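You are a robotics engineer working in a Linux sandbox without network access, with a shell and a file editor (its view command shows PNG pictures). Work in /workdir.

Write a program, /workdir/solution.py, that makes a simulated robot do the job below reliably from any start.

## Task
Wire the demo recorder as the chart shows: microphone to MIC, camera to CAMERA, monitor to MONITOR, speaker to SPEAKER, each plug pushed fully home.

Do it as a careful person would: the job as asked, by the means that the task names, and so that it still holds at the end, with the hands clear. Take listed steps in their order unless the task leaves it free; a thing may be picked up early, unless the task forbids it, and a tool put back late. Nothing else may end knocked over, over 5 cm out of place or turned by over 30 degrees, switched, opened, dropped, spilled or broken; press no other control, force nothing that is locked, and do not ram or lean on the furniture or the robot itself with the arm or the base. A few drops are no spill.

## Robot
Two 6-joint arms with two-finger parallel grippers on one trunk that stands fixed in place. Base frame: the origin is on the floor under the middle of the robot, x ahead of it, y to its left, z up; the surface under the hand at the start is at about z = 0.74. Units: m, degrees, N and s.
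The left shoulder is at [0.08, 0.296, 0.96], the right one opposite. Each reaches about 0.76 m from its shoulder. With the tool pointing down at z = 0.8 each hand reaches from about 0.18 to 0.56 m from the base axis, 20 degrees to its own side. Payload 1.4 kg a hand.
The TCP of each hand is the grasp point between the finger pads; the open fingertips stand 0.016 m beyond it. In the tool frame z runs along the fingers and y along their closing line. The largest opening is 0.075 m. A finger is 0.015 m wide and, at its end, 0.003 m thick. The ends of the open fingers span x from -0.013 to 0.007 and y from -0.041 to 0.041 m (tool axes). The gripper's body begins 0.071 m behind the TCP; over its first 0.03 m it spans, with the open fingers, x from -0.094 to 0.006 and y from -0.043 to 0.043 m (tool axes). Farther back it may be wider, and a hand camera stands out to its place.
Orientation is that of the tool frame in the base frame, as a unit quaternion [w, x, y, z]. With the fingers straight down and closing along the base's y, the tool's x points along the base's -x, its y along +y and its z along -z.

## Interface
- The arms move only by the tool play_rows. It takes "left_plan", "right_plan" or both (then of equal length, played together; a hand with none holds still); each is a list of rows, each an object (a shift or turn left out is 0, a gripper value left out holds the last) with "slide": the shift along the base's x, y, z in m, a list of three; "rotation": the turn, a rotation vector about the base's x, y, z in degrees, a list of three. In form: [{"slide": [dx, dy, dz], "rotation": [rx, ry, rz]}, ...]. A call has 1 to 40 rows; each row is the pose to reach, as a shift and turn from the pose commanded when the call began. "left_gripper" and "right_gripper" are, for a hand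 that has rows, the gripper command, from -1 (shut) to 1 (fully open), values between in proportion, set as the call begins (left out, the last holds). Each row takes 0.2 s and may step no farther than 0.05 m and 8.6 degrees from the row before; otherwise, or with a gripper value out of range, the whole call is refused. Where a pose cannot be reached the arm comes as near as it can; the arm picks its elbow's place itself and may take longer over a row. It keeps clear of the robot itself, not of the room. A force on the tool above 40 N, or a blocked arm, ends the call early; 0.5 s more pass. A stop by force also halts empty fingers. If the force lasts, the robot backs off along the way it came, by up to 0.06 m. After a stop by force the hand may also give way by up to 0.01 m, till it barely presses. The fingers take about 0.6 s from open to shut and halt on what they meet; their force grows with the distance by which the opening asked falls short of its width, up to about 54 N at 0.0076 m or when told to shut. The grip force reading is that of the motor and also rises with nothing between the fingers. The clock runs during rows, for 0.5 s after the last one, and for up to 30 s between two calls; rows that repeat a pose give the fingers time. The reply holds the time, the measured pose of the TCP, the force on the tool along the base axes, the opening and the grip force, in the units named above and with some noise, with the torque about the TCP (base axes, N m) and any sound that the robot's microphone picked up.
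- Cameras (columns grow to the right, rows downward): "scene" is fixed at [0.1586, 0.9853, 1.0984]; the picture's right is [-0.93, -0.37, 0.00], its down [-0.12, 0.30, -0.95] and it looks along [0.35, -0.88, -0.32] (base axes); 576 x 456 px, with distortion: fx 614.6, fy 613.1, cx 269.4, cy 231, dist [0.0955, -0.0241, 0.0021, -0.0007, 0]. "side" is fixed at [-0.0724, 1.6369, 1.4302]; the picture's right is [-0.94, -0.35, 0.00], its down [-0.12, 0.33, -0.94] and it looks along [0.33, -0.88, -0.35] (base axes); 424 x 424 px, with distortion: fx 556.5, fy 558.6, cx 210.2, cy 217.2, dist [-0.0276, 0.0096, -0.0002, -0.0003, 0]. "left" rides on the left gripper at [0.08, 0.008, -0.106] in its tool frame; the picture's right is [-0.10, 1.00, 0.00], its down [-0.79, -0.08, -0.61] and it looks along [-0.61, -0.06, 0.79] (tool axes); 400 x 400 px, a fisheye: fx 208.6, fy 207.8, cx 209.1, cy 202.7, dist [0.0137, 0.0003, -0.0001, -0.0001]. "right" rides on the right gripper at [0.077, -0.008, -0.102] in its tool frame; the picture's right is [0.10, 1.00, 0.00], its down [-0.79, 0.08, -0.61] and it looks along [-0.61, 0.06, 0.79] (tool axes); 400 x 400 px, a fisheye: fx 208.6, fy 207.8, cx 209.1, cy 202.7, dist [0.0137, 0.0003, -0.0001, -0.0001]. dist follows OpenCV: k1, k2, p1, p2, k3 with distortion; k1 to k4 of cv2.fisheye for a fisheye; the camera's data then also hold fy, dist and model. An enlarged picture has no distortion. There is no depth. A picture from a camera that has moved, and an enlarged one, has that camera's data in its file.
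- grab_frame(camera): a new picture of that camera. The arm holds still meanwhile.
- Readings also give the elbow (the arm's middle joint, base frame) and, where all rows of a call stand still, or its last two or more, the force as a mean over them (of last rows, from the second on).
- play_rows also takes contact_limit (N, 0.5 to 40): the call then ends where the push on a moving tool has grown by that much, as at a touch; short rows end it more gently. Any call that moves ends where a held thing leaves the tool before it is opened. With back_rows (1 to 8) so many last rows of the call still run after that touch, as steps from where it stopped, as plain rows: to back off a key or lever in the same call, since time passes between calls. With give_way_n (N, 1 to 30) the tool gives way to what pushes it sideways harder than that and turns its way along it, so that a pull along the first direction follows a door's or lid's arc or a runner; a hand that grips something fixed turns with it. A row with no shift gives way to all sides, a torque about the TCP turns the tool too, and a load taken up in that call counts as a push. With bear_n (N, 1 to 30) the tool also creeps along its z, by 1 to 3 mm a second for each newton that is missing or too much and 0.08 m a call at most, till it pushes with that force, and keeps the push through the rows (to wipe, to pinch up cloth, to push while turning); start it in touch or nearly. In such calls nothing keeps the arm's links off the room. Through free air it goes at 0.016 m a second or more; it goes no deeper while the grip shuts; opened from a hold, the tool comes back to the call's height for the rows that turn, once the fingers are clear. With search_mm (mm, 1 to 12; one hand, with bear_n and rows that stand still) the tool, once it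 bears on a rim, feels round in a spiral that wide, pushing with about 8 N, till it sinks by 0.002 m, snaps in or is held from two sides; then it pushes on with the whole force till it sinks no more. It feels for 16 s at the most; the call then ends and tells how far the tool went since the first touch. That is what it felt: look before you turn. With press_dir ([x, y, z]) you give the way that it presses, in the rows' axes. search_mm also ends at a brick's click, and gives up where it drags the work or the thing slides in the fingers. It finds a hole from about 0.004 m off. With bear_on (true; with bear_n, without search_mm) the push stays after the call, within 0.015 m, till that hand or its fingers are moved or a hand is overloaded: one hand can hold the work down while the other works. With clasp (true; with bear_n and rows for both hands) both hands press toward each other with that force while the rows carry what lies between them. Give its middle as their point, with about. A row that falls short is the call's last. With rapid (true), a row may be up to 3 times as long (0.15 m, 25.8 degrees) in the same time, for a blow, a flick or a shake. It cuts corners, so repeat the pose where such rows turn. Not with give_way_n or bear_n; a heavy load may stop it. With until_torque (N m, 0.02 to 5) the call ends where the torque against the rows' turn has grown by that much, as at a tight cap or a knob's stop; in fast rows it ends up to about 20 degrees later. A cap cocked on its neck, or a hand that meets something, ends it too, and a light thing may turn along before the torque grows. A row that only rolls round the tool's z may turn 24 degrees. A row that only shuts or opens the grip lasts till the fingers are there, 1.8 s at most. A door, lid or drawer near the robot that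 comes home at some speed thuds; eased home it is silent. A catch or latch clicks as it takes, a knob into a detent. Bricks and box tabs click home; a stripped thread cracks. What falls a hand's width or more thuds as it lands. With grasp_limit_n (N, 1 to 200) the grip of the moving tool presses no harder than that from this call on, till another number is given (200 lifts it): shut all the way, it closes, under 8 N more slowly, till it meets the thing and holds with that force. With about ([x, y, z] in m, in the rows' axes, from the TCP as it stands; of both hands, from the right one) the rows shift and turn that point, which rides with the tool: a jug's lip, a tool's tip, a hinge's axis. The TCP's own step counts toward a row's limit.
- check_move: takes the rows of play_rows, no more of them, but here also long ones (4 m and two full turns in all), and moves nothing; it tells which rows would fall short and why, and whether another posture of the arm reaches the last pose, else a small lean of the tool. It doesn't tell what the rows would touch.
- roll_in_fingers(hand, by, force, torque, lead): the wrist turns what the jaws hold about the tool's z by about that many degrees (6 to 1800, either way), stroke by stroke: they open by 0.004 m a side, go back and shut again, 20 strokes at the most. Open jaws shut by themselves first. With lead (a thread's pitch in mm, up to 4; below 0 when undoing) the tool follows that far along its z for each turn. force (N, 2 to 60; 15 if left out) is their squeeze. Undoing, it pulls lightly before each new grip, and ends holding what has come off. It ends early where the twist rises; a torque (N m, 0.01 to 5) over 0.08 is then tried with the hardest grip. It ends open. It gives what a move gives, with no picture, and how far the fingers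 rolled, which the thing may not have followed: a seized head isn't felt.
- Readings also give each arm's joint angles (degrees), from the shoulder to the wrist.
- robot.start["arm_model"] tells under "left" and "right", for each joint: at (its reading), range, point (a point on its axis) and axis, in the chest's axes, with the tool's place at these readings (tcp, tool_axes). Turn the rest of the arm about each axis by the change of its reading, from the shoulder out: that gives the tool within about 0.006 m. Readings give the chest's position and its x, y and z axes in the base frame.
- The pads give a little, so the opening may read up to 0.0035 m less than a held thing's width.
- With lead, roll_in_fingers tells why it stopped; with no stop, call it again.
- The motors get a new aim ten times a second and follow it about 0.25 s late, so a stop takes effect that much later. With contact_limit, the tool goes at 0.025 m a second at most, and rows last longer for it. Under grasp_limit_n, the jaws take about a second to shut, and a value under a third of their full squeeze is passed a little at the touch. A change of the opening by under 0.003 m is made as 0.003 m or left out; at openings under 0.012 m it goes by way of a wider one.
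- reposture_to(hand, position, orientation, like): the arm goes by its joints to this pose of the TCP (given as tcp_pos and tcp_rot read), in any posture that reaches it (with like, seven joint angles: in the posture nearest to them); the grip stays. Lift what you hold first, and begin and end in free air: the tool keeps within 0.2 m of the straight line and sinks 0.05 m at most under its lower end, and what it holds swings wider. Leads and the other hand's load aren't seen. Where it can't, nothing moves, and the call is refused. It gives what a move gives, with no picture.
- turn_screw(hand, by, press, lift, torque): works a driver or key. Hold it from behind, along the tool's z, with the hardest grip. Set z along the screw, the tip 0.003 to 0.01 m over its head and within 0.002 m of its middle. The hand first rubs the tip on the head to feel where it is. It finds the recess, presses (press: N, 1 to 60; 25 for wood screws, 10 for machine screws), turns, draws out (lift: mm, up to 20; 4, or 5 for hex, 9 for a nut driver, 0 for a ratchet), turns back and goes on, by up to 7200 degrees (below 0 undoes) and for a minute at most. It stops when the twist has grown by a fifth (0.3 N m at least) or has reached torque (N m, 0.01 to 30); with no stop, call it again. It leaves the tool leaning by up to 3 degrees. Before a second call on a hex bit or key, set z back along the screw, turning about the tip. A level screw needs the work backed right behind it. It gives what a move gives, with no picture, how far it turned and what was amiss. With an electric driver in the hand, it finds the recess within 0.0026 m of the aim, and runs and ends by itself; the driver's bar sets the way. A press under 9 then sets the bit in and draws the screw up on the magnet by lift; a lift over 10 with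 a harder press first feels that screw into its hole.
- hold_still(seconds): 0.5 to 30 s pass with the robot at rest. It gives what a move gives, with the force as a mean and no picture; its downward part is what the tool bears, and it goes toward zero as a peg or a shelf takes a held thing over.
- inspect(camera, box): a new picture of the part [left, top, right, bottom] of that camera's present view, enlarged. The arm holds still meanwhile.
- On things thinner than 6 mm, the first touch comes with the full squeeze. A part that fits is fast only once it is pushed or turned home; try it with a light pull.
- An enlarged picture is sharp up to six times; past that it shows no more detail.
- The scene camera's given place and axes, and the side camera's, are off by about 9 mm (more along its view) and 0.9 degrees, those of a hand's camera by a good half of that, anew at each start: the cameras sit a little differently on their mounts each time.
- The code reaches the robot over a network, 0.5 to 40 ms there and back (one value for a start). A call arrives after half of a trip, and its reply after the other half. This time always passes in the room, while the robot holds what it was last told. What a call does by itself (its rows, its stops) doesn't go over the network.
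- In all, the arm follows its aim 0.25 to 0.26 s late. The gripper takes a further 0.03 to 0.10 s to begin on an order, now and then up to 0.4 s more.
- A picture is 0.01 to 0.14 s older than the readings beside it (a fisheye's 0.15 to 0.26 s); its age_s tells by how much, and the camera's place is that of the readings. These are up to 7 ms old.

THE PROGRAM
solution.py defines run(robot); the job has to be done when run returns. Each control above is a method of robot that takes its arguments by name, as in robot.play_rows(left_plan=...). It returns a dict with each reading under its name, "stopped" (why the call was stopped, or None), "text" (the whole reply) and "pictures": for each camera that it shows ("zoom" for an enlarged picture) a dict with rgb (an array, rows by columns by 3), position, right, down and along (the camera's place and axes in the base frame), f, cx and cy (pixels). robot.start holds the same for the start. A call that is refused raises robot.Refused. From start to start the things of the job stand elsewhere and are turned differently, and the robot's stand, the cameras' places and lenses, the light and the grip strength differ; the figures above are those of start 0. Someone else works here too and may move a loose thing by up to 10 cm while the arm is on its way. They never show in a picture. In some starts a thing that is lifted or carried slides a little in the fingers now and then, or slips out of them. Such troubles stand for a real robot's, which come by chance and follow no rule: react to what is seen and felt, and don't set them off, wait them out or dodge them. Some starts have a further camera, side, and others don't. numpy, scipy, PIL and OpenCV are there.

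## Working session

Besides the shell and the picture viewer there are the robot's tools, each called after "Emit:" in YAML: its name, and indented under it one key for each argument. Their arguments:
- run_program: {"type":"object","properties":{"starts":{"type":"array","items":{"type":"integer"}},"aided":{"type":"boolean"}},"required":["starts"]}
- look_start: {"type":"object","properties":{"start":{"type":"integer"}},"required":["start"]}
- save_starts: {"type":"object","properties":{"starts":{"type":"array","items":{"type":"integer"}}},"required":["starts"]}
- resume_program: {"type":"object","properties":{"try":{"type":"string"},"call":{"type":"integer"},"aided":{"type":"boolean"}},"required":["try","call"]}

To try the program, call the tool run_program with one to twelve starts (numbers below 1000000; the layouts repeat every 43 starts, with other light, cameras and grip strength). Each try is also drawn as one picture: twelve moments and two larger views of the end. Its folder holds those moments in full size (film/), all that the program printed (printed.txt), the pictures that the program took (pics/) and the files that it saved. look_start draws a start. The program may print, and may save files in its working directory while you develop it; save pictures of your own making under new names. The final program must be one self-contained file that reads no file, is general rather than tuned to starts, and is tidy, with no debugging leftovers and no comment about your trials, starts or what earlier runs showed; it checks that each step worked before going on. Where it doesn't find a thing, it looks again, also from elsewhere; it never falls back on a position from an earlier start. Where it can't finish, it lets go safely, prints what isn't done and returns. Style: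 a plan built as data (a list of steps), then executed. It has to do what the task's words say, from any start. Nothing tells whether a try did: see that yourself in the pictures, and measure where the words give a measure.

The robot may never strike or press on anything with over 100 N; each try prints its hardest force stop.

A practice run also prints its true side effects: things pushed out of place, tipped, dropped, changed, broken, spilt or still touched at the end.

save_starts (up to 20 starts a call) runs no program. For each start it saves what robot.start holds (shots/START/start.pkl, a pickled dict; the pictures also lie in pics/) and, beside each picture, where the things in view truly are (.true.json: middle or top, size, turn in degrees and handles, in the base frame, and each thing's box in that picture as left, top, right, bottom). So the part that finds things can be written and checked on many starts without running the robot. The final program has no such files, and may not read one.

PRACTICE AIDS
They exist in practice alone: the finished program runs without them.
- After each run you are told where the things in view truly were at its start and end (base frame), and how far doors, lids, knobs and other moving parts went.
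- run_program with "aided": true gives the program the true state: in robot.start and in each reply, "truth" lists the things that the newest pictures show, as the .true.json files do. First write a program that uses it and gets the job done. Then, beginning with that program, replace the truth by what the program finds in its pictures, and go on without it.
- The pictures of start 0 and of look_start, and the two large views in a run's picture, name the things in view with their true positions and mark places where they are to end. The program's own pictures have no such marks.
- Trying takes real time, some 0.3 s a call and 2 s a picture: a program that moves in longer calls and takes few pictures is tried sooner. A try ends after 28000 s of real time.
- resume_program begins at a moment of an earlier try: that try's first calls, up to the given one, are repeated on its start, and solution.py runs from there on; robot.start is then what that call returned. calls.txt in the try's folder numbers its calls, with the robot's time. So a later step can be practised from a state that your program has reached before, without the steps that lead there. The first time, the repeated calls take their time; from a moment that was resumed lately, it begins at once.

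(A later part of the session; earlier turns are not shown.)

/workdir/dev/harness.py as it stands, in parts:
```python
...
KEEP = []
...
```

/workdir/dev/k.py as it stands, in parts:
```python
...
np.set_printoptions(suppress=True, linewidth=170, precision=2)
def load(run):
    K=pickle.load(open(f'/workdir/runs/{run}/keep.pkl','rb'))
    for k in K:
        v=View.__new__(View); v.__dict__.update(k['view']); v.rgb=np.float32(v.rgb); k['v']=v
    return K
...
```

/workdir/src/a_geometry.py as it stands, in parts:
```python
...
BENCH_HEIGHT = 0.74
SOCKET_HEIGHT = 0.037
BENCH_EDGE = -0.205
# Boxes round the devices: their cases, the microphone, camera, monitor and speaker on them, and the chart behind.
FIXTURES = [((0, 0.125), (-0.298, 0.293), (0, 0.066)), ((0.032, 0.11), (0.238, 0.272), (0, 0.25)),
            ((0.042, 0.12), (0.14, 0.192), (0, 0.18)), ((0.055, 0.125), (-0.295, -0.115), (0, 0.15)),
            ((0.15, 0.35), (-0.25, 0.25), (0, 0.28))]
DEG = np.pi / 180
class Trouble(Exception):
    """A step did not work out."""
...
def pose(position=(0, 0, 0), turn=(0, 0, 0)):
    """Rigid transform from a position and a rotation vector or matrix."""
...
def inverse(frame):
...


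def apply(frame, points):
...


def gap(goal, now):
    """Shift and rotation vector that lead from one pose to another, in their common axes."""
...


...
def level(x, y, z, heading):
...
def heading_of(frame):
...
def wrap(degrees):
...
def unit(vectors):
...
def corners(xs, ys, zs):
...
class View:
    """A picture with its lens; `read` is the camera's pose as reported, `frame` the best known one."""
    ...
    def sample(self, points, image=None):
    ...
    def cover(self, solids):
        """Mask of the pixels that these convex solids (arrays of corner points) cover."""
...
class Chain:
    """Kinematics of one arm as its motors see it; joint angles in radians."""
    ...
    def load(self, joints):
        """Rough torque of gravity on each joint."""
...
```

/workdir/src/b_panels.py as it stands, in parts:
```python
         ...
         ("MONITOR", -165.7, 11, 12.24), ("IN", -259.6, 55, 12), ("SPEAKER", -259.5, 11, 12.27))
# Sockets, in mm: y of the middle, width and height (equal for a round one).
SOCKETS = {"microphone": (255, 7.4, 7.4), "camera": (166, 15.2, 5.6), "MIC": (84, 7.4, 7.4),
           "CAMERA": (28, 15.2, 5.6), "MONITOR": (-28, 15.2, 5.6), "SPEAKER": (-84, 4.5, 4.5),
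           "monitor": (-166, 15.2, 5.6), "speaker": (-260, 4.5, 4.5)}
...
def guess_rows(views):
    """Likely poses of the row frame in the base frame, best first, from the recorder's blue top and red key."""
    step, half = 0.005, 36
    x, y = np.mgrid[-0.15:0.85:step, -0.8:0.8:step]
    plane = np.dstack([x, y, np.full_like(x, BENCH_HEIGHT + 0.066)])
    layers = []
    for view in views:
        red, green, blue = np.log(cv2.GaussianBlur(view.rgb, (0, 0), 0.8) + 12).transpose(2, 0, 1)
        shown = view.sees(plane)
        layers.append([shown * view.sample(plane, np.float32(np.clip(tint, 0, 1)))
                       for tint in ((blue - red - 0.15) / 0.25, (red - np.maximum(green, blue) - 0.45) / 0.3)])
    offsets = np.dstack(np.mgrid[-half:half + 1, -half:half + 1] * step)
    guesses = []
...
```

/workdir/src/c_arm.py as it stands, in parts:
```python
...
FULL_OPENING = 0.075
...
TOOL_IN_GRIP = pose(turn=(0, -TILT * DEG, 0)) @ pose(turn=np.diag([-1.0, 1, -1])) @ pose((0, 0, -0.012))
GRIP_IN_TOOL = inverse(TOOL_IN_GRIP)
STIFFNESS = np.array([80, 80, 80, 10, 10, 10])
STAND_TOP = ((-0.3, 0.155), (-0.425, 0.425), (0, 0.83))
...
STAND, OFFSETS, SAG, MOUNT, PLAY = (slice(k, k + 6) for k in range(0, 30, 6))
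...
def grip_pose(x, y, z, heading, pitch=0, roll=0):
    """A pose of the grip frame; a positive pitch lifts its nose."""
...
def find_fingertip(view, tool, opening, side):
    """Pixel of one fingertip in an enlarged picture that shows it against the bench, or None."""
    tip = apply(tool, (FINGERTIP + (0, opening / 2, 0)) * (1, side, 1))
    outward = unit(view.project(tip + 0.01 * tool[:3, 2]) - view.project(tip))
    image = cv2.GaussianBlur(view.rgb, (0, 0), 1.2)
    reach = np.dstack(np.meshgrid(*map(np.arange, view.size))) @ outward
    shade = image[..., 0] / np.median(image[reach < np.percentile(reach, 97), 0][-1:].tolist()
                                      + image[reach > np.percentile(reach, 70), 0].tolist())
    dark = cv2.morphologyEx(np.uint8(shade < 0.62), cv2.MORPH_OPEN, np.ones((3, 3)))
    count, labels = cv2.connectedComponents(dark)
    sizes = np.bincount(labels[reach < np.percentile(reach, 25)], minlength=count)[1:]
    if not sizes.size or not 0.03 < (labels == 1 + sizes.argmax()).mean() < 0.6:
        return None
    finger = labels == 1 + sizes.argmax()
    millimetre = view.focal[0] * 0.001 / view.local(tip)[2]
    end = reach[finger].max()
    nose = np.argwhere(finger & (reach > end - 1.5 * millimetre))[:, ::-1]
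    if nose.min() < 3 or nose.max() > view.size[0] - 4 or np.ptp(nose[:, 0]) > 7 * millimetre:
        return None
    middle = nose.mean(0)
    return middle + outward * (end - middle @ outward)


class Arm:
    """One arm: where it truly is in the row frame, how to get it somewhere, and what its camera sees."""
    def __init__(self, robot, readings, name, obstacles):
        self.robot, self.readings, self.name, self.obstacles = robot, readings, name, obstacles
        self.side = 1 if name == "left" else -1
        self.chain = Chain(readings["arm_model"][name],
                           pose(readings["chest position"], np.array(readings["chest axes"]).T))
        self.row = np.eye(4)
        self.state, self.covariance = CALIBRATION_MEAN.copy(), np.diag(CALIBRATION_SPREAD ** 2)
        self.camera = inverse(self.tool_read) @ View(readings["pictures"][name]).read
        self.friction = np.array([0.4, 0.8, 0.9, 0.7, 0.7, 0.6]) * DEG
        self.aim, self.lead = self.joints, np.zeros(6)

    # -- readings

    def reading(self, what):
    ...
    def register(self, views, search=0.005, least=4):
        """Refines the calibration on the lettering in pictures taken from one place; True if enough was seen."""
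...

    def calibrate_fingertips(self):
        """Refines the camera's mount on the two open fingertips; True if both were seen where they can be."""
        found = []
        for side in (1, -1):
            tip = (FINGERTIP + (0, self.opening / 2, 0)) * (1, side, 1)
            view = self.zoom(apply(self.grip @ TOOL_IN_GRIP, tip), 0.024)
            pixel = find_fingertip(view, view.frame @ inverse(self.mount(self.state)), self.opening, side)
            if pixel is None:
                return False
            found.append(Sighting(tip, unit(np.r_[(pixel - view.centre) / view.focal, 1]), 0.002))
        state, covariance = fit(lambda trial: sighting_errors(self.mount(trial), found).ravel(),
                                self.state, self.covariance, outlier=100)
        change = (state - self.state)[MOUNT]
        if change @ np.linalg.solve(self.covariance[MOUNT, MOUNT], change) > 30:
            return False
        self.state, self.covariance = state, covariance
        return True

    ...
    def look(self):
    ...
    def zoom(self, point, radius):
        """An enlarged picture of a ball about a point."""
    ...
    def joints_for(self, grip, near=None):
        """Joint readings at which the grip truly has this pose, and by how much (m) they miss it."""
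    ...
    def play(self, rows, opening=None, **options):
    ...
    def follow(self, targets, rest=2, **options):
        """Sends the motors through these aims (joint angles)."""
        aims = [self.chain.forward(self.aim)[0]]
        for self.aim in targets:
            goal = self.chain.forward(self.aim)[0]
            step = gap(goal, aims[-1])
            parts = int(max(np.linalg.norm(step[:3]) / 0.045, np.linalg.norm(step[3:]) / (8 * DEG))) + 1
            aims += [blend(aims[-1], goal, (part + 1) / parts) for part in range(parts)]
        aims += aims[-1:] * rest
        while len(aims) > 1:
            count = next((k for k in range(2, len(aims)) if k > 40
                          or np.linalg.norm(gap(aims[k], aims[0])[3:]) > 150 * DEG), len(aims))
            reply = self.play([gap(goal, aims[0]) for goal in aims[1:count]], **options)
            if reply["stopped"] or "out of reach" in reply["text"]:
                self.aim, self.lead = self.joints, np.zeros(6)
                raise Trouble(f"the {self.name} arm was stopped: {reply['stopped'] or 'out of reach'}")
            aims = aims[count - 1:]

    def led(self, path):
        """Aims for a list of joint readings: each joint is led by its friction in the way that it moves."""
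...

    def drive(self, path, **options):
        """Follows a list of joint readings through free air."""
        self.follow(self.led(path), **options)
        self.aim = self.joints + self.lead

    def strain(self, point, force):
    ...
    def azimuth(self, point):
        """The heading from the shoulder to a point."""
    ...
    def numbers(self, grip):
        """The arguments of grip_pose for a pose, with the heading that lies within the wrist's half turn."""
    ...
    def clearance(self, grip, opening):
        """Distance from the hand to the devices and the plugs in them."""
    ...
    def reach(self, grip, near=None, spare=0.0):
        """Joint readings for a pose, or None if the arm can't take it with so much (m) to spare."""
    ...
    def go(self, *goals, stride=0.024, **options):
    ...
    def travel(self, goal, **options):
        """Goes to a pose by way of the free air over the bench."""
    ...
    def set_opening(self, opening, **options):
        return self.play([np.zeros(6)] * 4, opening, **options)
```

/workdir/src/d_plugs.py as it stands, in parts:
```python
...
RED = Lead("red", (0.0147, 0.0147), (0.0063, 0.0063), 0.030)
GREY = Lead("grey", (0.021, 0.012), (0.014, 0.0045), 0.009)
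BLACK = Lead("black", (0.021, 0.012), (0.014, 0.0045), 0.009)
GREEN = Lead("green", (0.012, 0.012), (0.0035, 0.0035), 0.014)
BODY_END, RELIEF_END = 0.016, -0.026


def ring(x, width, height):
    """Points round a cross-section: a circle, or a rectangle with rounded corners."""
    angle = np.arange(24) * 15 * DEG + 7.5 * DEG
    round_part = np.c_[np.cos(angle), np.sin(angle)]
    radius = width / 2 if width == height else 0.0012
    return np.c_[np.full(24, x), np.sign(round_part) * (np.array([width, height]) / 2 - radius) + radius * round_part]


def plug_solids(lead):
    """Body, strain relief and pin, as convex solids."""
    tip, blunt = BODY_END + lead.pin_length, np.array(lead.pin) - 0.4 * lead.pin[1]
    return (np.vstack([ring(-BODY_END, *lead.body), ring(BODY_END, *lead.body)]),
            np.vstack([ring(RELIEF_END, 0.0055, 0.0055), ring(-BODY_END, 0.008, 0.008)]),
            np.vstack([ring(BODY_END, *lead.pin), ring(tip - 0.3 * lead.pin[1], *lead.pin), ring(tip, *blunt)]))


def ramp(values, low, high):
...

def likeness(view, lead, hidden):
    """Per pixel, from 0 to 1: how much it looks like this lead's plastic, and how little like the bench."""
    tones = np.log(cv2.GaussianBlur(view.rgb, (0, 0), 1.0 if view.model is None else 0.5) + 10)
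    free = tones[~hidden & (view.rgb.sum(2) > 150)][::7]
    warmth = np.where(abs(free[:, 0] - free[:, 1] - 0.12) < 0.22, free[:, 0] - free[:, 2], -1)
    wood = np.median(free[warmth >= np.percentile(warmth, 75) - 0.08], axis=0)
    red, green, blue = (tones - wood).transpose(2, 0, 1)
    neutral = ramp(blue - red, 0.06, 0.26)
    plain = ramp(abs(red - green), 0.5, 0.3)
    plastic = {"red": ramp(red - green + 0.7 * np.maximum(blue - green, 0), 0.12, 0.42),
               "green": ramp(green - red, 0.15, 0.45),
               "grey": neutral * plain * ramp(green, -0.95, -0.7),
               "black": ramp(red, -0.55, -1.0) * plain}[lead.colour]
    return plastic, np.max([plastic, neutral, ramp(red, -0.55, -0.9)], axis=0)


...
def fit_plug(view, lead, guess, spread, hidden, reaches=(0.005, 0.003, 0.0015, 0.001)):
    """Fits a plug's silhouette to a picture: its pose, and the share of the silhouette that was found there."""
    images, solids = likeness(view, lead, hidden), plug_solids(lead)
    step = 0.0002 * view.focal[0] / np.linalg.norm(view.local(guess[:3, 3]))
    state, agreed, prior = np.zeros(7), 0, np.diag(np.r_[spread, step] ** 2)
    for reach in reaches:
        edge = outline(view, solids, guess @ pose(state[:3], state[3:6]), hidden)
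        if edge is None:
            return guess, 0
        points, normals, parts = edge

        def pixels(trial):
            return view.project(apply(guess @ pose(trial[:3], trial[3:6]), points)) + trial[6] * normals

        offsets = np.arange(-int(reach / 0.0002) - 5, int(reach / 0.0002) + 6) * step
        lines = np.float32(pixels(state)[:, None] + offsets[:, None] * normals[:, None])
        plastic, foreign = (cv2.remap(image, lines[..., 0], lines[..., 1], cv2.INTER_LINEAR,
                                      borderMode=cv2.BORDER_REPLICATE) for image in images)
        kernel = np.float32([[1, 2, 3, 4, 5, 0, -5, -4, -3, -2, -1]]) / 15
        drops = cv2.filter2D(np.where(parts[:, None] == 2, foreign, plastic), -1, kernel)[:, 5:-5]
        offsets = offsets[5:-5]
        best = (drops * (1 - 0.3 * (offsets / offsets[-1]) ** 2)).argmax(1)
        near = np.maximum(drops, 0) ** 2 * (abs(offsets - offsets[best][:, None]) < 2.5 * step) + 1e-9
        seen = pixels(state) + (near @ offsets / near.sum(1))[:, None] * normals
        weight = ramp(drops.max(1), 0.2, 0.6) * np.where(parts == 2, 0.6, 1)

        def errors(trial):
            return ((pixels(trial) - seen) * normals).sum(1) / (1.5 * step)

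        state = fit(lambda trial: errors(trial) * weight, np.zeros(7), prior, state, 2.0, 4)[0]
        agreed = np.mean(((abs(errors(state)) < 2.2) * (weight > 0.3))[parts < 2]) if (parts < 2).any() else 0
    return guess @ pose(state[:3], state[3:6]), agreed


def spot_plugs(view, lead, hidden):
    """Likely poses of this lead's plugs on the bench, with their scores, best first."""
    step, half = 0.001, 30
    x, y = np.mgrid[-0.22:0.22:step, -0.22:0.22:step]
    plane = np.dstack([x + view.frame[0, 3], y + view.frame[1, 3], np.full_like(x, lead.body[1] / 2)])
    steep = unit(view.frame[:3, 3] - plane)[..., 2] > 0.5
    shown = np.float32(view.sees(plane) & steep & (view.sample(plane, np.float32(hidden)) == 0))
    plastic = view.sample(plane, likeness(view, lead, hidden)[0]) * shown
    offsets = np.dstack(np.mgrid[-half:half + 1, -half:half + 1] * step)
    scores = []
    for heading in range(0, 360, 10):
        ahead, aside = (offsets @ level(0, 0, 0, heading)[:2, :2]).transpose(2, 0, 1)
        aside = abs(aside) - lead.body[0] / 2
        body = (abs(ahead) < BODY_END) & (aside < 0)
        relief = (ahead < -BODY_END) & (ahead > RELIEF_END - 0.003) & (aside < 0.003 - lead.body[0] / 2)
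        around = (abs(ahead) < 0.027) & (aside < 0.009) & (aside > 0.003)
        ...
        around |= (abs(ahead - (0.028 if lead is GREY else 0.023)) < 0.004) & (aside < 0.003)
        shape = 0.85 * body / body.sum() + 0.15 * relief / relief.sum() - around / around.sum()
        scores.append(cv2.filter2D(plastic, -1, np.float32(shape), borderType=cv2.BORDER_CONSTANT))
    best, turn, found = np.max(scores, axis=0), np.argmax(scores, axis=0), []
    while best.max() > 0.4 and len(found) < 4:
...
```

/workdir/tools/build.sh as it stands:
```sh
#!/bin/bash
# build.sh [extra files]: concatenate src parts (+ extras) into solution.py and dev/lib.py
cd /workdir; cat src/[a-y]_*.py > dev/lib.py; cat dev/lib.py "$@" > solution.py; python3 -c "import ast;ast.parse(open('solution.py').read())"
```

View /workdir/out/m1.png

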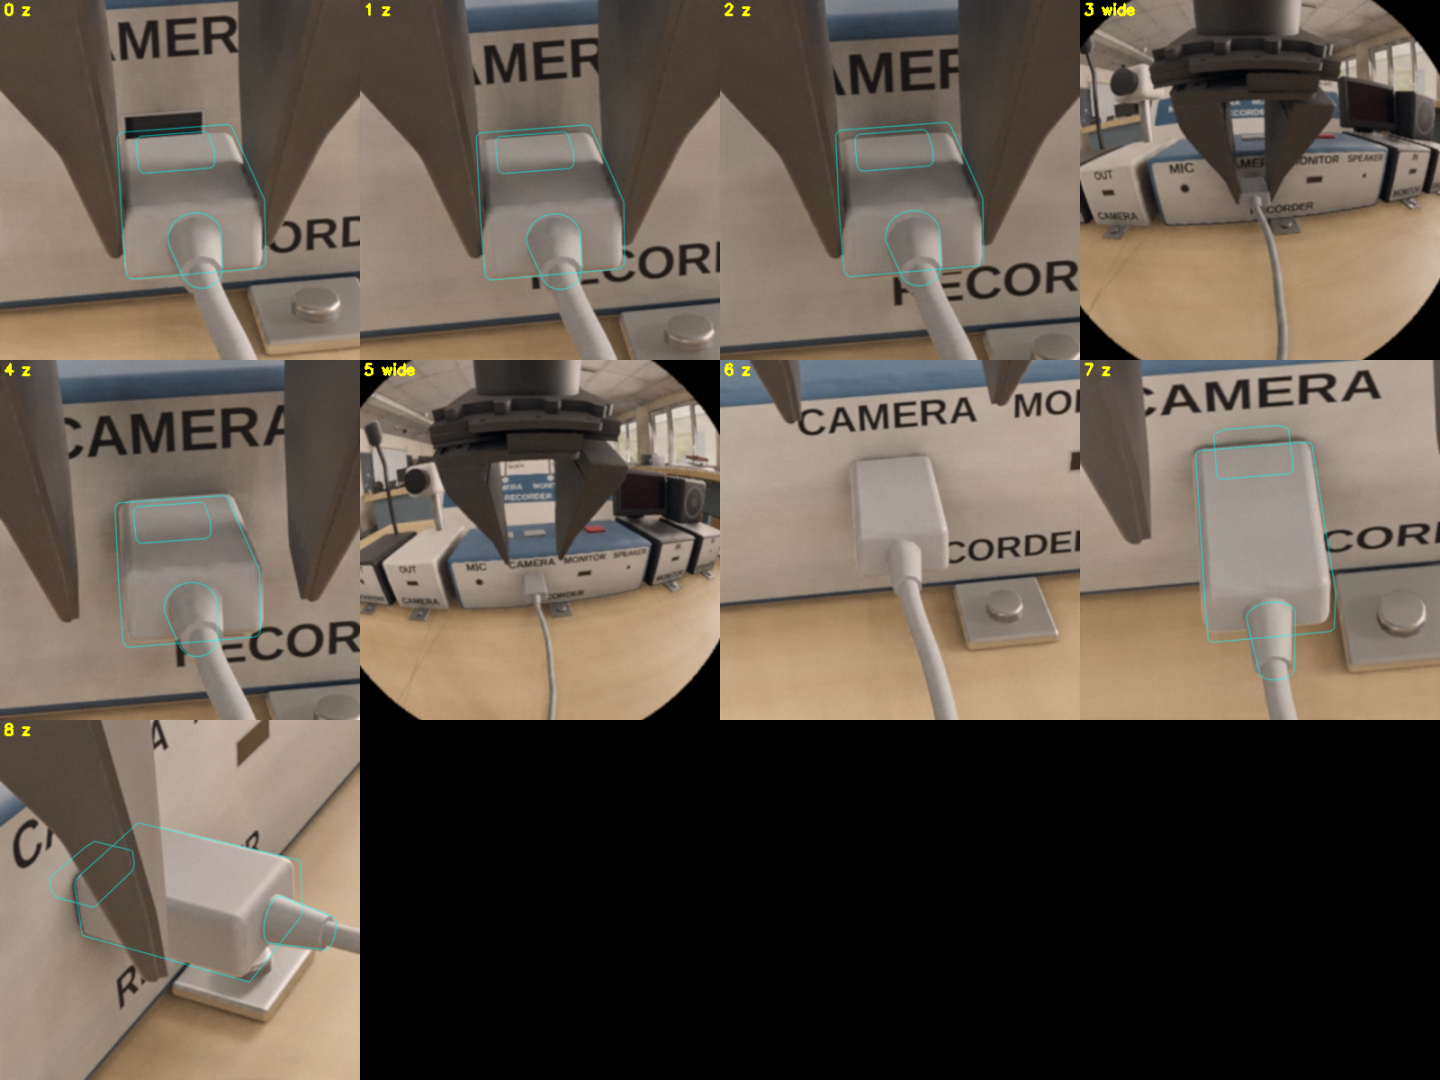

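```bash
cd /workdir
python3 - <<'EOF'
import re
p='src/a_geometry.py'; s=open(p).read()
s=s.replace("SOCKET_HEIGHT = 0.037","SOCKET_HEIGHT = 0.04").replace("(0, 0.066)), ((0.032","(0, 0.069)), ((0.032")
open(p,'w').write(s)
p='src/b_panels.py'; s=open(p).read()
i=s.index("WORDS = "); j=s.index("# Sockets")
s=s[:i]+s[i:j].replace(", 55, ",", 58, ").replace(", 11, ",", 14, ")+s[j:]
s=s.replace("BENCH_HEIGHT + 0.066","BENCH_HEIGHT + 0.069")
open(p,'w').write(s)

p='src/c_arm.py'; s=open(p).read()
i=s.index("    reach = np.dstack(np.meshgrid"); j=s.index("    count, labels")
s=s[:i]+'''    reach = np.dstack(np.meshgrid(*map(np.arange, view.size))) @ outward
    bench = np.median(image[reach > np.percentile(reach, 70), 0])
    dark = cv2.morphologyEx(np.uint8(image[..., 0] < 0.62 * bench), cv2.MORPH_OPEN, np.ones((3, 3)))
'''+s[j:]
s=s.replace('''    def calibrate_fingertips(self):''','''    def grip_under_load(self):
        """Pose of the grip while it pushes and the arm bends, from a picture; None if too little is seen."""
        saved = self.state, self.covariance.copy()
        self.covariance[PLAY, PLAY] += np.diag(np.r_[np.full(3, 0.005), np.full(3, 1.5 * DEG)] ** 2)
        grip = self.grip if self.register([self.look()], 0.015) else None
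        self.state, self.covariance = saved
        return grip

    def calibrate_fingertips(self):''').replace("grip = self.grip if self.register([self.look()], 0.015) else None","seen = self.register([self.look()], 0.015)\n        grip = self.grip if seen else None")
s=s.replace('''    def drive(self, path, **options):
        """Follows a list of joint readings through free air."""
        self.follow(self.led(path), **options)
        self.aim = self.joints + self.lead
''','''    def drive(self, path, touching=False, **options):
        """Follows a list of joint readings; where it ends in free air, what the arm sags there is taken up."""
        self.follow(self.led(path), **options)
        if not touching and np.abs(self.joints - path[-1]).max() < 2.5 * DEG:
            self.aim = self.joints + self.lead
''')
s=s.replace('''            reply = self.play([gap(goal, aims[0]) for goal in aims[1:count]], **options)
''','''            reply = self.play([gap(goal, aims[0]) for goal in aims[1:count]], **options)
            self.heard_snap |= "snap" in reply["text"]
''')
s=s.replace("        self.aim, self.lead = self.joints, np.zeros(6)\n\n    # -- readings","        self.aim, self.lead = self.joints, np.zeros(6)\n        self.heard_snap = False\n\n    # -- readings")
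s=s.replace("        self.friction = np.array([0.4, 0.8, 0.9, 0.7, 0.7, 0.6]) * DEG\n","").replace("self.friction","FRICTION").replace("STIFFNESS = ","FRICTION = np.array([0.4, 0.8, 0.9, 0.7, 0.7, 0.6]) * DEG\nSTIFFNESS = ")
s=s.replace('''        return self.play([np.zeros(6)] * 4, opening, **options)''','''        self.play([np.zeros(6)] * 4, opening, **options)''')
open(p,'w').write(s)

p='src/d_plugs.py'; s=open(p).read()
s=s.replace('''    return (np.vstack([ring(-BODY_END, *lead.body), ring(BODY_END, *lead.body)]),''','''    edge = 0.0003 if lead.body[0] == lead.body[1] else 0.0011
    return (np.vstack([ring(end * (BODY_END - inset), *(np.array(lead.body) - 2 * (edge - inset)))
                       for end in (1, -1) for inset in (0, edge)]),''').replace("else 0.0012","else 0.0016")
s=s.replace('''def likeness(view, lead, hidden):
    """Per pixel, from 0 to 1: how much it looks like this lead's plastic, and how little like the bench."""
    tones = np.log(cv2.GaussianBlur(view.rgb, (0, 0), 1.0 if view.model is None else 0.5) + 10)
''','''def tones_of(view):
    return np.log(cv2.GaussianBlur(view.rgb, (0, 0), 1.0 if view.model is None else 0.5) + 10)


def likeness(view, lead, hidden):
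    """Per pixel, from 0 to 1: how much it looks like this lead's plastic, and how little like the bench."""
    tones = tones_of(view)
''')
s=s.replace("images, solids = likeness(view, lead, hidden), plug_solids(lead)","images, solids = (*likeness(view, lead, hidden), tones_of(view)), plug_solids(lead)")
s=s.replace('''        plastic, foreign = (cv2.remap(image, lines[..., 0], lines[..., 1], cv2.INTER_LINEAR,
                                      borderMode=cv2.BORDER_REPLICATE) for image in images)
        kernel = np.float32([[1, 2, 3, 4, 5, 0, -5, -4, -3, -2, -1]]) / 15
        drops = cv2.filter2D(np.where(parts[:, None] == 2, foreign, plastic), -1, kernel)[:, 5:-5]
''','''        plastic, foreign, tones = (cv2.filter2D(cv2.remap(image, lines[..., 0], lines[..., 1], cv2.INTER_LINEAR,
                                                          borderMode=cv2.BORDER_REPLICATE), -1, EDGE_KERNEL)[:, 5:-5]
                                   for image in images)
        contrast = np.abs(tones).max(2)
        drops = 0.65 * np.where(parts[:, None] == 2, foreign, plastic) + 0.55 * contrast / (contrast + 0.15)
''').replace("ramp(drops.max(1), 0.2, 0.6)","ramp(drops.max(1), 0.12, 0.5)").replace("(weight > 0.3)","(weight > 0.25)")
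s=s.replace("BODY_END, RELIEF_END = 0.016, -0.026\n","BODY_END, RELIEF_END = 0.016, -0.026\nEDGE_KERNEL = np.float32([[1, 2, 3, 4, 5, 0, -5, -4, -3, -2, -1]]) / 15\n")
s=s.replace('''    plastic = view.sample(plane, likeness(view, lead, hidden)[0]) * shown
''','''    plastic, foreign = (view.sample(plane, image) * shown for image in likeness(view, lead, hidden))
    foreign = np.maximum(0.4 * (1 - shown), 0.5 * (foreign + plastic))
''')
s=s.replace('''        shape = 0.85 * body / body.sum() + 0.15 * relief / relief.sum() - around / around.sum()
        scores.append(cv2.filter2D(plastic, -1, np.float32(shape), borderType=cv2.BORDER_CONSTANT))
''','''        scores.append(cv2.filter2D(plastic, -1, np.float32(0.85 * body / body.sum() + 0.15 * relief / relief.sum()))
                      - cv2.filter2D(foreign, -1, np.float32(around / around.sum())))
''')
open(p,'w').write(s)
EOF
cat > src/e_job.py <<'EOF'


# ---------------------------------------------------------------- the job

# One plug to put in: the hand, the lead and the socket. The first plug of a lead is laid down at `stage` (y) to be
# taken from behind, and then draws the lead along the line `track` (x), so that the second plug comes to lie there.
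Step = namedtuple("Step", "hand lead socket stage track", defaults=(None, None))
PLAN = [Step("left", RED, "MIC", 0.22, -0.12), Step("left", RED, "microphone"),
        Step("left", GREY, "CAMERA", 0.32, -0.14), Step("left", GREY, "camera"),
        Step("right", BLACK, "MONITOR", -0.2, -0.12), Step("right", BLACK, "monitor"),
        Step("right", GREEN, "SPEAKER", -0.26, -0.12), Step("right", GREEN, "speaker")]

ON_BENCH = (0.005, 0.005, 0.0005, DEG, DEG, 10 * DEG)
IN_FINGERS = (0.002, 0.0004, 0.001, DEG, 4 * DEG, DEG)
PINCH = -0.006
FINGER_ENDS = apply(TOOL_IN_GRIP, corners((-0.0055, 0.0065), (-0.008, 0.008), (0.0155,)))


def socket_pose(name):
    return level(0, SOCKETS[name][0] / 1000, SOCKET_HEIGHT, 0)


def tip_of(lead):
    return pose((BODY_END + lead.pin_length, 0, 0))


def raised(grip, height):
    return pose((0, 0, height)) @ grip


def on_bench(grip):
    """The same pose at the height where the fingertips touch the bench."""
    return raised(grip, -apply(grip, FINGER_ENDS)[:, 2].min())


class Wiring:
    """The state of the job, and the skills that its steps are made of."""

    def __init__(self, robot):
        self.readings, self.obstacles = dict(robot.start), list(FIXTURES)
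        self.arms = {name: Arm(robot, self.readings, name, self.obstacles) for name in ("left", "right")}
        self.robot, self.row, self.ready = robot, None, set()
        self.last_seen, self.done = {}, []

    # -- getting the bearings

    def find_devices(self, arm):
        """Looks at the panels from a safe distance until their lettering is recognised."""
        views = [View(picture) for name, picture in self.readings["pictures"].items() if name != "side"]
        for attempt in range(8):
            rows = [self.row] if self.row is not None and attempt < 4 else guess_rows(views)
            if not rows:
                views = [View(self.robot.grab_frame(camera=name)["pictures"][name]) for name in ("scene", *self.arms)]
                continue
            arm.row = rows[attempt // 3 % len(rows)]
            try:
                arm.travel(grip_pose(-0.13, arm.side * (0.13, 0.03, 0.22)[attempt % 3], 0.17, 0, 4))
            except Trouble:
                continue
            view = arm.look()
            if arm.register([view], 0.08, 8):
                self.row = arm.tool_read @ GRIP_IN_TOOL @ inverse(arm.grip)
                return
            view.frame = view.read
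            views.append(view)
        raise Trouble("the devices were not found")

    def calibrate(self, arm):
        """Teaches the arm where its camera and its fingertips truly are."""
        self.find_devices(arm)
        side, tips, sights = arm.side, False, 0
        for x, y, z, heading, pitch in ((-0.1, 0.05, 0.12, 0, 0), (-0.11, 0.2, 0.08, 0, -32), (-0.1, 0.26, 0.12, 0, 0),
                                        (-0.12, 0.3, 0.08, -40, 0), (-0.12, 0.1, 0.08, 45, 0),
                                        (-0.09, 0.1, 0.07, 0, -32), (-0.09, 0.17, 0.05, 0, 0)):
            try:
                arm.travel(grip_pose(x, side * y, z, side * heading, pitch))
            except Trouble:
                continue
            sights += arm.register([arm.look()], 0.03)
            tips = tips or pitch < 0 and arm.calibrate_fingertips()
        if sights < 3 or not tips:
            raise Trouble(f"the {arm.name} arm could not get its bearings")
        self.ready.add(arm.name)

    # -- finding a plug

    def masked(self, arm, view, margin=0.002):
        """Mask of what the hand, the devices and the seated plugs cover in a picture."""
        boxes = [np.array(box) + (-0.003, 0.003) for box in self.obstacles]
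        parts = [corners(xs, ys, zs) for xs, span, zs in boxes
                 for cuts in [np.linspace(*span, 1 + int(np.ptp(span) / 0.08 + 1))] for ys in zip(cuts, cuts[1:])]
        return arm.hidden(view, margin) | view.cover(parts)

    def plugs_in_sight(self, arm, lead):
        """The poses of this lead's loose plugs that the hand's camera sees from where it is."""
        view = arm.look()
        if arm.register([view]):
            pass
        found = []
        for _, guess in spot_plugs(view, lead, self.masked(arm, view)):
            if all(np.linalg.norm(gap(guess, plug)[:3]) > 0.04 for plug in found) and len(found) < 2:
                close = arm.zoom(guess[:3, 3], 0.05)
                hidden = self.masked(arm, close)
                plug, agreed = max((fit_plug(close, lead, guess @ level(0, 0, 0, flip), ON_BENCH, hidden)
                                    for flip in (0, 180)), key=lambda result: result[1])
                if agreed > 0.62:
                    found.append(plug)
        return found

    def look_down(self, arm, x, y, height):
        """Brings the camera over a place on the bench, as nearly as the arm can."""
        for back, heading, pitch in [(back, heading, pitch) for back in (-0.02, 0.03, -0.07, 0.08, 0.13)
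                                     for heading in (0, 35 * arm.side) for pitch in (-32, -17)]:
            grip = level(x, y, height, heading) @ grip_pose(-back, 0, 0, 0, pitch)
            if arm.reach(grip, spare=0.005) is not None and arm.clearance(grip, FULL_OPENING) > 0.025:
                return arm.travel(grip, opening=FULL_OPENING)
        raise Trouble("no view of that place")

    def find_plug(self, arm, step):
        """The loose plug of the lead that lies nearest to the front of its socket."""
        side, target = arm.side, socket_pose(step.socket)[1, 3]
        first = step.stage is not None
        usual = (-0.04, 0.39 * side) if first else (-0.12, target + 0.06 * side)
        places = [self.last_seen.get(step.lead, usual), usual, (-0.1, 0.27 * side), (-0.08, 0.47 * side),
                  (-0.1, 0.1 * side), (0.08, 0.42 * side), (-0.1, -0.05 * side), (-0.15, 0.36 * side)]
        spare = None
        for count, place in enumerate(places):
            try:
                self.look_down(arm, *place, 0.1 if count < 2 else 0.14)
            except Trouble:
                continue
            for plug in sorted(self.plugs_in_sight(arm, step.lead),
                               key=lambda plug: np.hypot(plug[0, 3] + 0.25, 0.5 * (plug[1, 3] - target))):
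                if not first or plug[0, 3] < 0.03 or abs(heading_of(plug)) > 90:
                    self.last_seen[step.lead] = plug[:2, 3]
                    return plug
                spare = plug
        if spare is None:
            raise Trouble(f"no loose {step.lead.colour} plug was found")
        return spare

    # -- taking and laying down

    def choose_grasp(self, arm, lead, plug, flips, pitches, rolls=(0,)):
        """A free and reachable pose of the grip on a lying plug, or None."""
        for roll, skew, flip, pitch in [(roll, skew, flip, pitch) for roll in rolls for skew in (0, 7, -7, 14, -14, 21, -21)
                                        for flip in flips for pitch in pitches]:
            x, y, _ = apply(plug, (0 if flip else PINCH, 0, 0))
            grip = on_bench(grip_pose(x, y, 0, heading_of(plug) + flip + skew, pitch, roll))
            if (all(arm.clearance(raised(grip, height), self.span(lead)) > 0.004 for height in (0, 0.04, 0.07))
                    and all(arm.reach(raised(grip, height), spare=0.006) is not None for height in (0, 0.07))):
                return grip
        return None

    @staticmethod
    def span(lead):
        return lead.body[0] + 0.016

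    @staticmethod
    def holds(arm, lead):
        return abs(arm.opening + 0.0008 - lead.body[0]) < 0.0025

    def take(self, arm, lead, plug, grip):
        """Picks a plug up from the bench; its pose in the grip."""
        arm.travel(raised(grip, 0.03), opening=self.span(lead))
        arm.register([arm.look()])
        view = arm.zoom(plug[:3, 3], 0.04)
        seen, agreed = fit_plug(view, lead, plug, np.array(ON_BENCH) * 0.4, arm.hidden(view, 0.001))
        if agreed < 0.35:
            raise Trouble("the plug is no longer there")
        if agreed > 0.6:
            grip, plug = pose(gap(seen, plug)[:3] * (1, 1, 0)) @ grip, seen
        arm.go(raised(grip, 0.012), raised(grip, -0.002), stride=0.01, touching=True)
        if gap(arm.grip, grip)[2] > 0.003:
            raise Trouble("something lies under the fingers")
        arm.set_opening(0)
        grip = on_bench(arm.grip)
        ahead = (plug[:2, 3] - grip[:2, 3]) @ unit(grip[:2, 0])
        flip = 180 * (plug[:2, 0] @ grip[:2, 0] < 0)
        held = inverse(grip) @ level(*grip[:2, 3], lead.body[1] / 2, heading_of(grip)) @ level(ahead, 0, 0, flip)
        arm.go(raised(grip, 0.035))
        if not self.holds(arm, lead):
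            raise Trouble("the fingers did not get the plug")
        return held

    def lay_down(self, arm, lead):
        """Lowers the hand to the bench where it is, lets go and rises."""
        grip = on_bench(arm.grip)
        arm.go(raised(grip, 0.012), raised(grip, 0.001), stride=0.015, touching=True)
        arm.set_opening(self.span(lead) + 0.008)
        self.last_seen[lead] = grip[:2, 3]
        arm.go(raised(grip, 0.06))

    def turn_round(self, arm, step, plug):
        """Lays a plug where and so that it can be taken from behind."""
        grip = self.choose_grasp(arm, step.lead, plug, (180, 0), (-24, -32, -12, 0, 10), (0, 15, -15))
        if grip is None:
            raise Trouble(f"the {step.lead.colour} plug is out of reach")
        flip = 180 * (plug[:2, 0] @ grip[:2, 0] < 0)
        pitch, roll = arm.numbers(grip)[4:]
        side = arm.side
        if step.stage is not None:
            stop, wanted = (-0.135, step.stage), -50 * side
            via = (-0.14, side * max(side * plug[1, 3], side * step.stage + 0.1))
        else:
            stop, wanted = (-0.11, side * np.clip(side * plug[1, 3], 0.22, 0.27)), 40 * side
            via = stop
        ahead = arm.azimuth(stop)
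        turn = wrap(wanted + flip - ahead)
        for share in np.arange(1, 0, -0.04):
            goal = raised(on_bench(grip_pose(*stop, 0, ahead + share * turn, pitch, roll)), 0.03)
            if arm.reach(goal, spare=0.008) is not None and arm.clearance(goal, 0.04) > 0.01:
                break
        self.take(arm, step.lead, plug, grip)
        halfway = (arm.numbers(goal)[3] + arm.numbers(grip)[3]) / 2
        arm.go(grip_pose(*via, 0.05, halfway, min(pitch, -20)), goal)
        self.lay_down(arm, step.lead)

    # -- putting a plug in

    def carry(self, arm, step, held):
        """Brings the held plug before its socket; a first plug draws the lead after it, along the bench."""
        socket, side = socket_pose(step.socket), arm.side
        front = socket @ pose((-0.04, 0, 0)) @ inverse(held @ tip_of(step.lead))
        if step.stage is not None:
            start, end = arm.grip[1, 3], socket[1, 3]
            heading = side * max(-95, side * arm.azimuth((step.track, start)) - 100)
            arm.go(grip_pose(step.track, start - 0.03 * side, 0.15, heading, -10),
                   grip_pose(step.track, end, 0.15, -95 * side, -10),
                   grip_pose(front[0, 3], end, 0.1, -30 * side, -10), front)
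        else:
            arm.travel(front)

    def check_hold(self, arm, lead, held):
        """The plug's pose in the grip as the camera sees it now."""
        if not self.holds(arm, lead):
            raise Trouble("the plug has slipped out")
        view = arm.zoom(apply(arm.grip @ held, (0.004, 0, 0)), 0.03)
        plug, agreed = fit_plug(view, lead, arm.grip @ held, IN_FINGERS, arm.hidden(view, 0.0005),
                                (0.003, 0.002, 0.001, 0.001))
        return held

    def push(self, arm, tip, places, forces):
        """Leads the plug's tip through these places, level, and pushes it on with these forces."""
        strain, path = arm.strain((arm.grip @ tip)[:3, 3], np.array([1.0, 0, 0])), [arm.joints]
        for place in places:
            path.append(arm.joints_for(pose(place) @ inverse(tip), path[-1])[0])
        arm.follow([aim + force * strain for aim, force in zip(arm.led(path[1:]), forces)])

    def push_on(self, arm, tip, force):
        self.push(arm, tip, [(arm.grip @ tip)[:3, 3] + (0.0015, 0, 0)] * 2, [force - 1.5, force])

    def relax(self, arm):
        arm.follow(np.linspace(arm.aim, arm.joints, 5)[1:])
        arm.lead = np.zeros(6)

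    def depth(self, arm, tip):
        """How far the plug's tip is beyond the panel."""
        grip = arm.grip_under_load()
        if grip is None:
            raise Trouble("the panel is out of sight")
        return (grip @ tip)[0, 3]

    def insert(self, arm, step, held):
        """Finds the socket with the plug's tip and pushes the plug home."""
        socket, lead = socket_pose(step.socket), step.lead
        arm.register([arm.look()], 0.007)
        held = self.check_hold(arm, lead, held)
        tip, centre = held @ tip_of(lead), socket[:3, 3]
        for distance in (0.014, 0.004):
            arm.go(socket @ pose((-distance, 0, 0)) @ inverse(tip), stride=0.008)
            arm.register([arm.look()])
        self.check_hold(arm, lead, held)
        arm.heard_snap = False
        self.push(arm, tip, [centre + (x, 0, 0) for x in (-0.002, 0, 0.001, 0.001)], [0, 0, 1.5, 3])
        touch = self.depth(arm, tip)
        for radius in (0, 0.005, 0.008):
            if radius:
                share = np.linspace(0, 1, 38)
                spiral = radius * share[:, None] * np.c_[0 * share, np.cos(24 * share), np.sin(24 * share)]
                self.push(arm, tip, centre + (touch + 0.001, 0, 0) + spiral, [3] * 38)
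            for force in (6, 10):
                if not arm.heard_snap:
                    self.push_on(arm, tip, force)
            if arm.heard_snap or self.depth(arm, tip) > min(touch + 0.001, 0.004):
                break
        else:
            self.relax(arm)
            raise Trouble("the plug did not find the socket")
        force = 10
        try:
            while not arm.heard_snap and force < 28:
                before = (arm.grip @ tip)[0, 3]
                self.push_on(arm, tip, force + 3)
                force += 3 * ((arm.grip @ tip)[0, 3] - before < 0.004)
            self.relax(arm)
        except Trouble:
            pass
        self.depth(arm, tip)
        if not arm.heard_snap:
            raise Trouble("the plug did not snap home")

    def let_go(self, arm, step):
        arm.set_opening(self.span(step.lead))
        arm.aim = arm.joints
        arm.go(pose((-0.02, 0, 0.05)) @ arm.grip)
        y = socket_pose(step.socket)[1, 3]
        self.obstacles.append(((-0.05, 0), (y - 0.011, y + 0.011), (0.03, 0.048)))
        self.last_seen.pop(step.lead, None)

    def recover(self, arm, step):
        """After a mishap: lays down what the hand holds and lifts the hand."""
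        if 0.004 < arm.opening and arm.reading("finger_force") > 20:
            x, y = arm.grip[:2, 3]
            if x > -0.08 and abs(y) < 0.3:
                arm.go(pose((-0.085 - x, 0, 0)) @ arm.grip)
            self.lay_down(arm, step.lead)
        else:
            arm.go(raised(arm.grip, max(0.005, 0.07 - arm.grip[2, 3])), opening=self.span(step.lead))

    def connect(self, step):
        """Carries out one step of the plan, beginning it anew after a mishap."""
        arm, trouble = self.arms[step.hand], Trouble("the plug could not be turned round")
        if arm.name not in self.ready:
            for other in self.ready:
                self.park(self.arms[other])
            self.calibrate(arm)
        for _ in range(6):
            try:
                plug = self.find_plug(arm, step)
                grip = self.choose_grasp(arm, step.lead, plug, (0,), (0, 5, -3))
                if grip is None:
                    self.turn_round(arm, step, plug)
                    continue
                held = self.take(arm, step.lead, plug, grip)
                self.carry(arm, step, held)
                self.insert(arm, step, held)
                self.let_go(arm, step)
                return
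            except Trouble as mishap:
                trouble = mishap
                self.recover(arm, step)
        raise trouble

    def park(self, arm):
        arm.travel(grip_pose(-0.1, 0.4 * arm.side, 0.18, 0, -25), opening=FULL_OPENING)
EOF
cat > src/z_run.py <<'EOF'


def run(robot):
    job = Wiring(robot)
    for step in PLAN:
        try:
            job.connect(step)
            job.done.append(step)
        except Trouble as trouble:
            print(f"Not done: {step.lead.colour} plug in {step.socket}: {trouble}")
            break
    for name in job.ready:
        job.park(job.arms[name])
EOF
cat > dev/trace.py <<'EOF'


# ======================= development tracing (not part of the final program)
import pickle, time, os, traceback, functools as _ft
np.set_printoptions(suppress=True, linewidth=200, precision=1)
_LOG = open('trace.txt', 'w'); KEEP = []; _R = {}
def say(*a): print('%4d' % len(_R['r'].log), *a, file=_LOG, flush=True)
def show(T): return 'None' if T is None else '(%.1f %.1f %.1f | %.1f %.1f %.1f)' % (*T[:3, 3] * 1000, *Rotation.from_matrix(T[:3, :3]).as_euler('ZYX', degrees=True))
def g6(d): return d * [1e3, 1e3, 1e3, 57.3, 57.3, 57.3]
class Recorder:
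    def __init__(self, robot, offset=0):
        self._r = robot; self.start = robot.start; self.Refused = robot.Refused; self.log = [None] * offset
    def __getattr__(self, name):
        f = getattr(self._r, name)
        def call(**k):
            r = f(**k); self.log.append((name, k, {a: b for a, b in r.items() if a != 'pictures'}))
            odd = [l for l in r.get('text', '').split('\n') if l and not l.startswith(('clock', 'left_', 'right_', 'chest')) and 'joints allow' not in l and not l.startswith('stops so far')]
            if odd and name not in ('grab_frame', 'inspect', 'check_move'): say('   [%s]' % name, ' | '.join(odd))
            return r
        return call
def keep(tag, view, **k):
    d = dict(view.__dict__); d['rgb'] = cv2.imencode('.jpg', np.uint8(view.rgb), [cv2.IMWRITE_JPEG_QUALITY, 97, cv2.IMWRITE_JPEG_SAMPLING_FACTOR, cv2.IMWRITE_JPEG_SAMPLING_FACTOR_444])[1]
    if 'hidden' in k: k['hidden'] = np.packbits(k['hidden'])
    KEEP.append(dict(tag=tag, call=len(_R['r'].log), view=d, **k)); return len(KEEP) - 1
def wrap_(owner, name, after=None, before=None):
    f = owner[name] if isinstance(owner, dict) else getattr(owner, name)
    @_ft.wraps(f)
    def g(*a, **k):
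        _R.setdefault('stack', []).append(name)
        try:
            c = before(*a, **k) if before else None
            r = f(*a, **k)
            if after: after(r, c, *a, **k)
            return r
        except Trouble as t:
            if not getattr(t, 'said', 0): say('!!', '/'.join(_R['stack']), t); t.said = 1
            raise
        finally: _R['stack'].pop()
    if isinstance(owner, dict): owner[name] = g
    else: setattr(owner, name, g)
def caller(): return _R['stack'][-2] if len(_R['stack']) > 1 else ''
def _fit(r, c, view, lead, guess, spread, hidden, *a, **k):
    i = keep(caller(), view, P=r[0], guess=guess, lead=lead.colour, hidden=hidden, spread=spread)
    say('  fit#%d' % i, caller(), show(r[0]), 'q %.2f' % r[1], 'rel', show(inverse(guess) @ r[0]))
def _spot(r, c, view, lead, hidden):
    i = keep('spot', view, P=r[0][1] if r else None, lead=lead.colour, hidden=hidden); say('  spot#%d' % i, [('%.2f' % s, '%.0f %.0f %.0f' % (*P[:2, 3] * 1000, heading_of(P))) for s, P in r])
def _reg(r, c, arm, views, *a, **k):
    d = g6(gap(arm.grip, c))
    if not r or caller() in ('find_devices', 'calibrate'): say('  reg#%d' % keep('reg', views[0], hidden=arm.hidden(views[0], 0.0)), caller(), r, d)
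    elif caller() == 'insert': say('  reg', d, show(arm.grip))
def scene(tag='scene'):
    keep(tag, View(_R['r'].grab_frame(camera='scene')['pictures']['scene']))
def snap(job, name):
    d = dict(job.__dict__); d.pop('robot'); d['calls'] = len(_R['r'].log)
    d['arms'] = {n: {k: (dict(v.__dict__) if k == 'chain' else v) for k, v in a.__dict__.items() if k != 'robot'} for n, a in job.arms.items()}
    d['done'] = [s.socket for s in job.done]; d['last_seen'] = {k.colour: v for k, v in job.last_seen.items()}
    pickle.dump(d, open(f'snap_{name}.pkl', 'wb'))
def restore(job, path):
    d = pickle.load(open(path, 'rb')); _R['r'].log = [None] * d.pop('calls')
    for n, v in d['arms'].items():
        c = Chain.__new__(Chain); c.__dict__.update(v['chain']); v['chain'] = c
        a = Arm.__new__(Arm); a.__dict__.update(v); a.robot = _R['r']; d['arms'][n] = a
    d['done'] = [s for s in PLAN if s.socket in d['done']]; d['last_seen'] = {s.lead: d['last_seen'][s.lead.colour] for s in PLAN if s.lead.colour in d['last_seen']}
    job.__dict__.update(d); job.robot = _R['r']
G = globals()
wrap_(G, 'fit_plug', _fit); wrap_(G, 'spot_plugs', _spot)
wrap_(G, 'guess_rows', lambda r, c, v: say('  rows', [show(x) for x in r]))
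wrap_(Arm, 'register', _reg, lambda arm, *a, **k: arm.grip)
wrap_(Arm, 'calibrate_fingertips', lambda r, c, arm: say('  tips', r, g6(arm.state[MOUNT])))
for n in ('go', 'travel', 'grip_under_load'): wrap_(Arm, n)
for n in ('find_devices', 'plugs_in_sight', 'look_down', 'check_hold', 'insert', 'carry', 'lay_down', 'let_go', 'park'): wrap_(Wiring, n)
wrap_(Wiring, 'calibrate', lambda r, c, job, arm: (say('calibrated', arm.name, 'row', show(job.row)), snap(job, 'cal_' + arm.name)))
wrap_(Wiring, 'connect', lambda r, c, job, step: say('DONE', step.socket), lambda job, step: (say('== step', step.socket), snap(job, step.socket)))
wrap_(Wiring, 'find_plug', lambda r, c, *a: say(' plug', show(r)))
wrap_(Wiring, 'take', lambda r, c, job, arm, lead, plug, grip: say(' took at', show(grip), 'held', show(r), 'w %.1f' % (arm.opening * 1000)))
wrap_(Wiring, 'turn_round', lambda r, c, job, arm, *a: say(' laid', show(arm.grip)))
wrap_(Wiring, 'recover', None, lambda job, arm, step: (say(' recover w %.1f' % (arm.opening * 1000)), keep('recover', arm.look())))
wrap_(Wiring, 'push', lambda r, c, job, arm, tip, places, forces: say('  push', len(places), forces[-1], show(arm.grip @ tip), arm.reading('mean force')))
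wrap_(Wiring, 'depth', lambda r, c, *a: say('  depth %.1f' % (r * 1000)))
RESUME = globals().get('RESUME')
_init = Wiring.__init__
def _new(self, robot):
    if RESUME: restore(self, RESUME); PLAN[:] = [s for s in PLAN if s not in self.done]
    else: _init(self, robot)
    _R['job'] = self
Wiring.__init__ = _new
_run = run
def run(robot):
    _R['r'] = robot = Recorder(robot); t0 = time.time()
    try: _run(robot)
    except Exception: traceback.print_exc(file=_LOG); raise
    finally:
        say('real %.0f s cpu %.0f s' % (time.time() - t0, time.process_time()))
        pickle.dump(KEEP, open('keep.pkl', 'wb')); pickle.dump(robot.log, open('log.pkl', 'wb'))
EOF
python3 - <<'EOF'
p='/workdir/dev/k.py'; s=open(p).read()
s=s.replace("def load(run):\n","def load(run):\n    import glob\n    run=glob.glob(f'/workdir/runs/{run}*')[0].split('/')[-1]\n")
s=s.replace("v.rgb=np.float32(v.rgb); k['v']=v","v.rgb=np.float32(v.rgb if v.rgb.ndim==3 else cv2.imdecode(v.rgb,1)); k['v']=v\n        if 'hidden' in k: k['hidden']=np.unpackbits(k['hidden'])[:160000].reshape(400,400)>0")
open(p,'w').write(s)
EOF
tools/build.sh src/z_run.py dev/trace.py
```

```text
(no output)
```

Emit:
run_program:
  starts: [0]

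```text
start 0: the program ran to its end; ended at 151 s after 97 calls; force stops 1, the hardest at 41 N; side effects: none; picture: runs/019_start0/film.png
truly, at the start (base frame, m): red microphone lead middle [0.521, 0.453, 0.744]; red microphone plug middle [0.376, 0.438, 0.747], turned 86.0 degrees; red microphone plug middle [0.663, 0.417, 0.747], turned -94.0 degrees; grey video lead middle [0.442, 0.537, 0.743]; grey video plug middle [0.312, 0.5, 0.746], turned 95.0 degrees; grey video plug middle [0.578, 0.524, 0.746], turned -85.0 degrees; black video lead middle [0.49, -0.385, 0.743]; black video plug middle [0.354, -0.389, 0.746], turned 102.0 degrees; black video plug middle [0.615, -0.332, 0.746], turned -78.0 degrees; green speaker lead middle [0.576, -0.308, 0.743]; green speaker plug middle [0.447, -0.268, 0.746], turned 83.0 degrees; green speaker plug middle [0.716, -0.303, 0.746], turned -97.0 degrees; wiring chart middle [0.717, 0.096, 0.873], turned -96.0 degrees
truly, at the end (base frame, m): red microphone lead middle [0.359, 0.251, 0.765]; red microphone plug middle [0.444, 0.169, 0.78], turned -90.0 degrees; red microphone plug middle [0.426, 0.339, 0.779], turned -89.0 degrees; grey video lead middle [0.442, 0.537, 0.743]; grey video plug middle [0.312, 0.5, 0.746], turned 95.0 degrees; grey video plug middle [0.578, 0.524, 0.746], turned -85.0 degrees; black video lead middle [0.49, -0.385, 0.743]; black video plug middle [0.354, -0.389, 0.746], turned 102.0 degrees; black video plug middle [0.615, -0.332, 0.746], turned -78.0 degrees; green speaker lead middle [0.576, -0.308, 0.743]; green speaker plug middle [0.447, -0.268, 0.746], turned 83.0 degrees; green speaker plug middle [0.716, -0.303, 0.746], turned -97.0 degrees
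Not done: red plug in microphone: the left arm was stopped: stopped in row 5 (left hand): the force on the tool passed its limit at 41 N (the readings are from after the stop); the commanded pose is now the measured one
```

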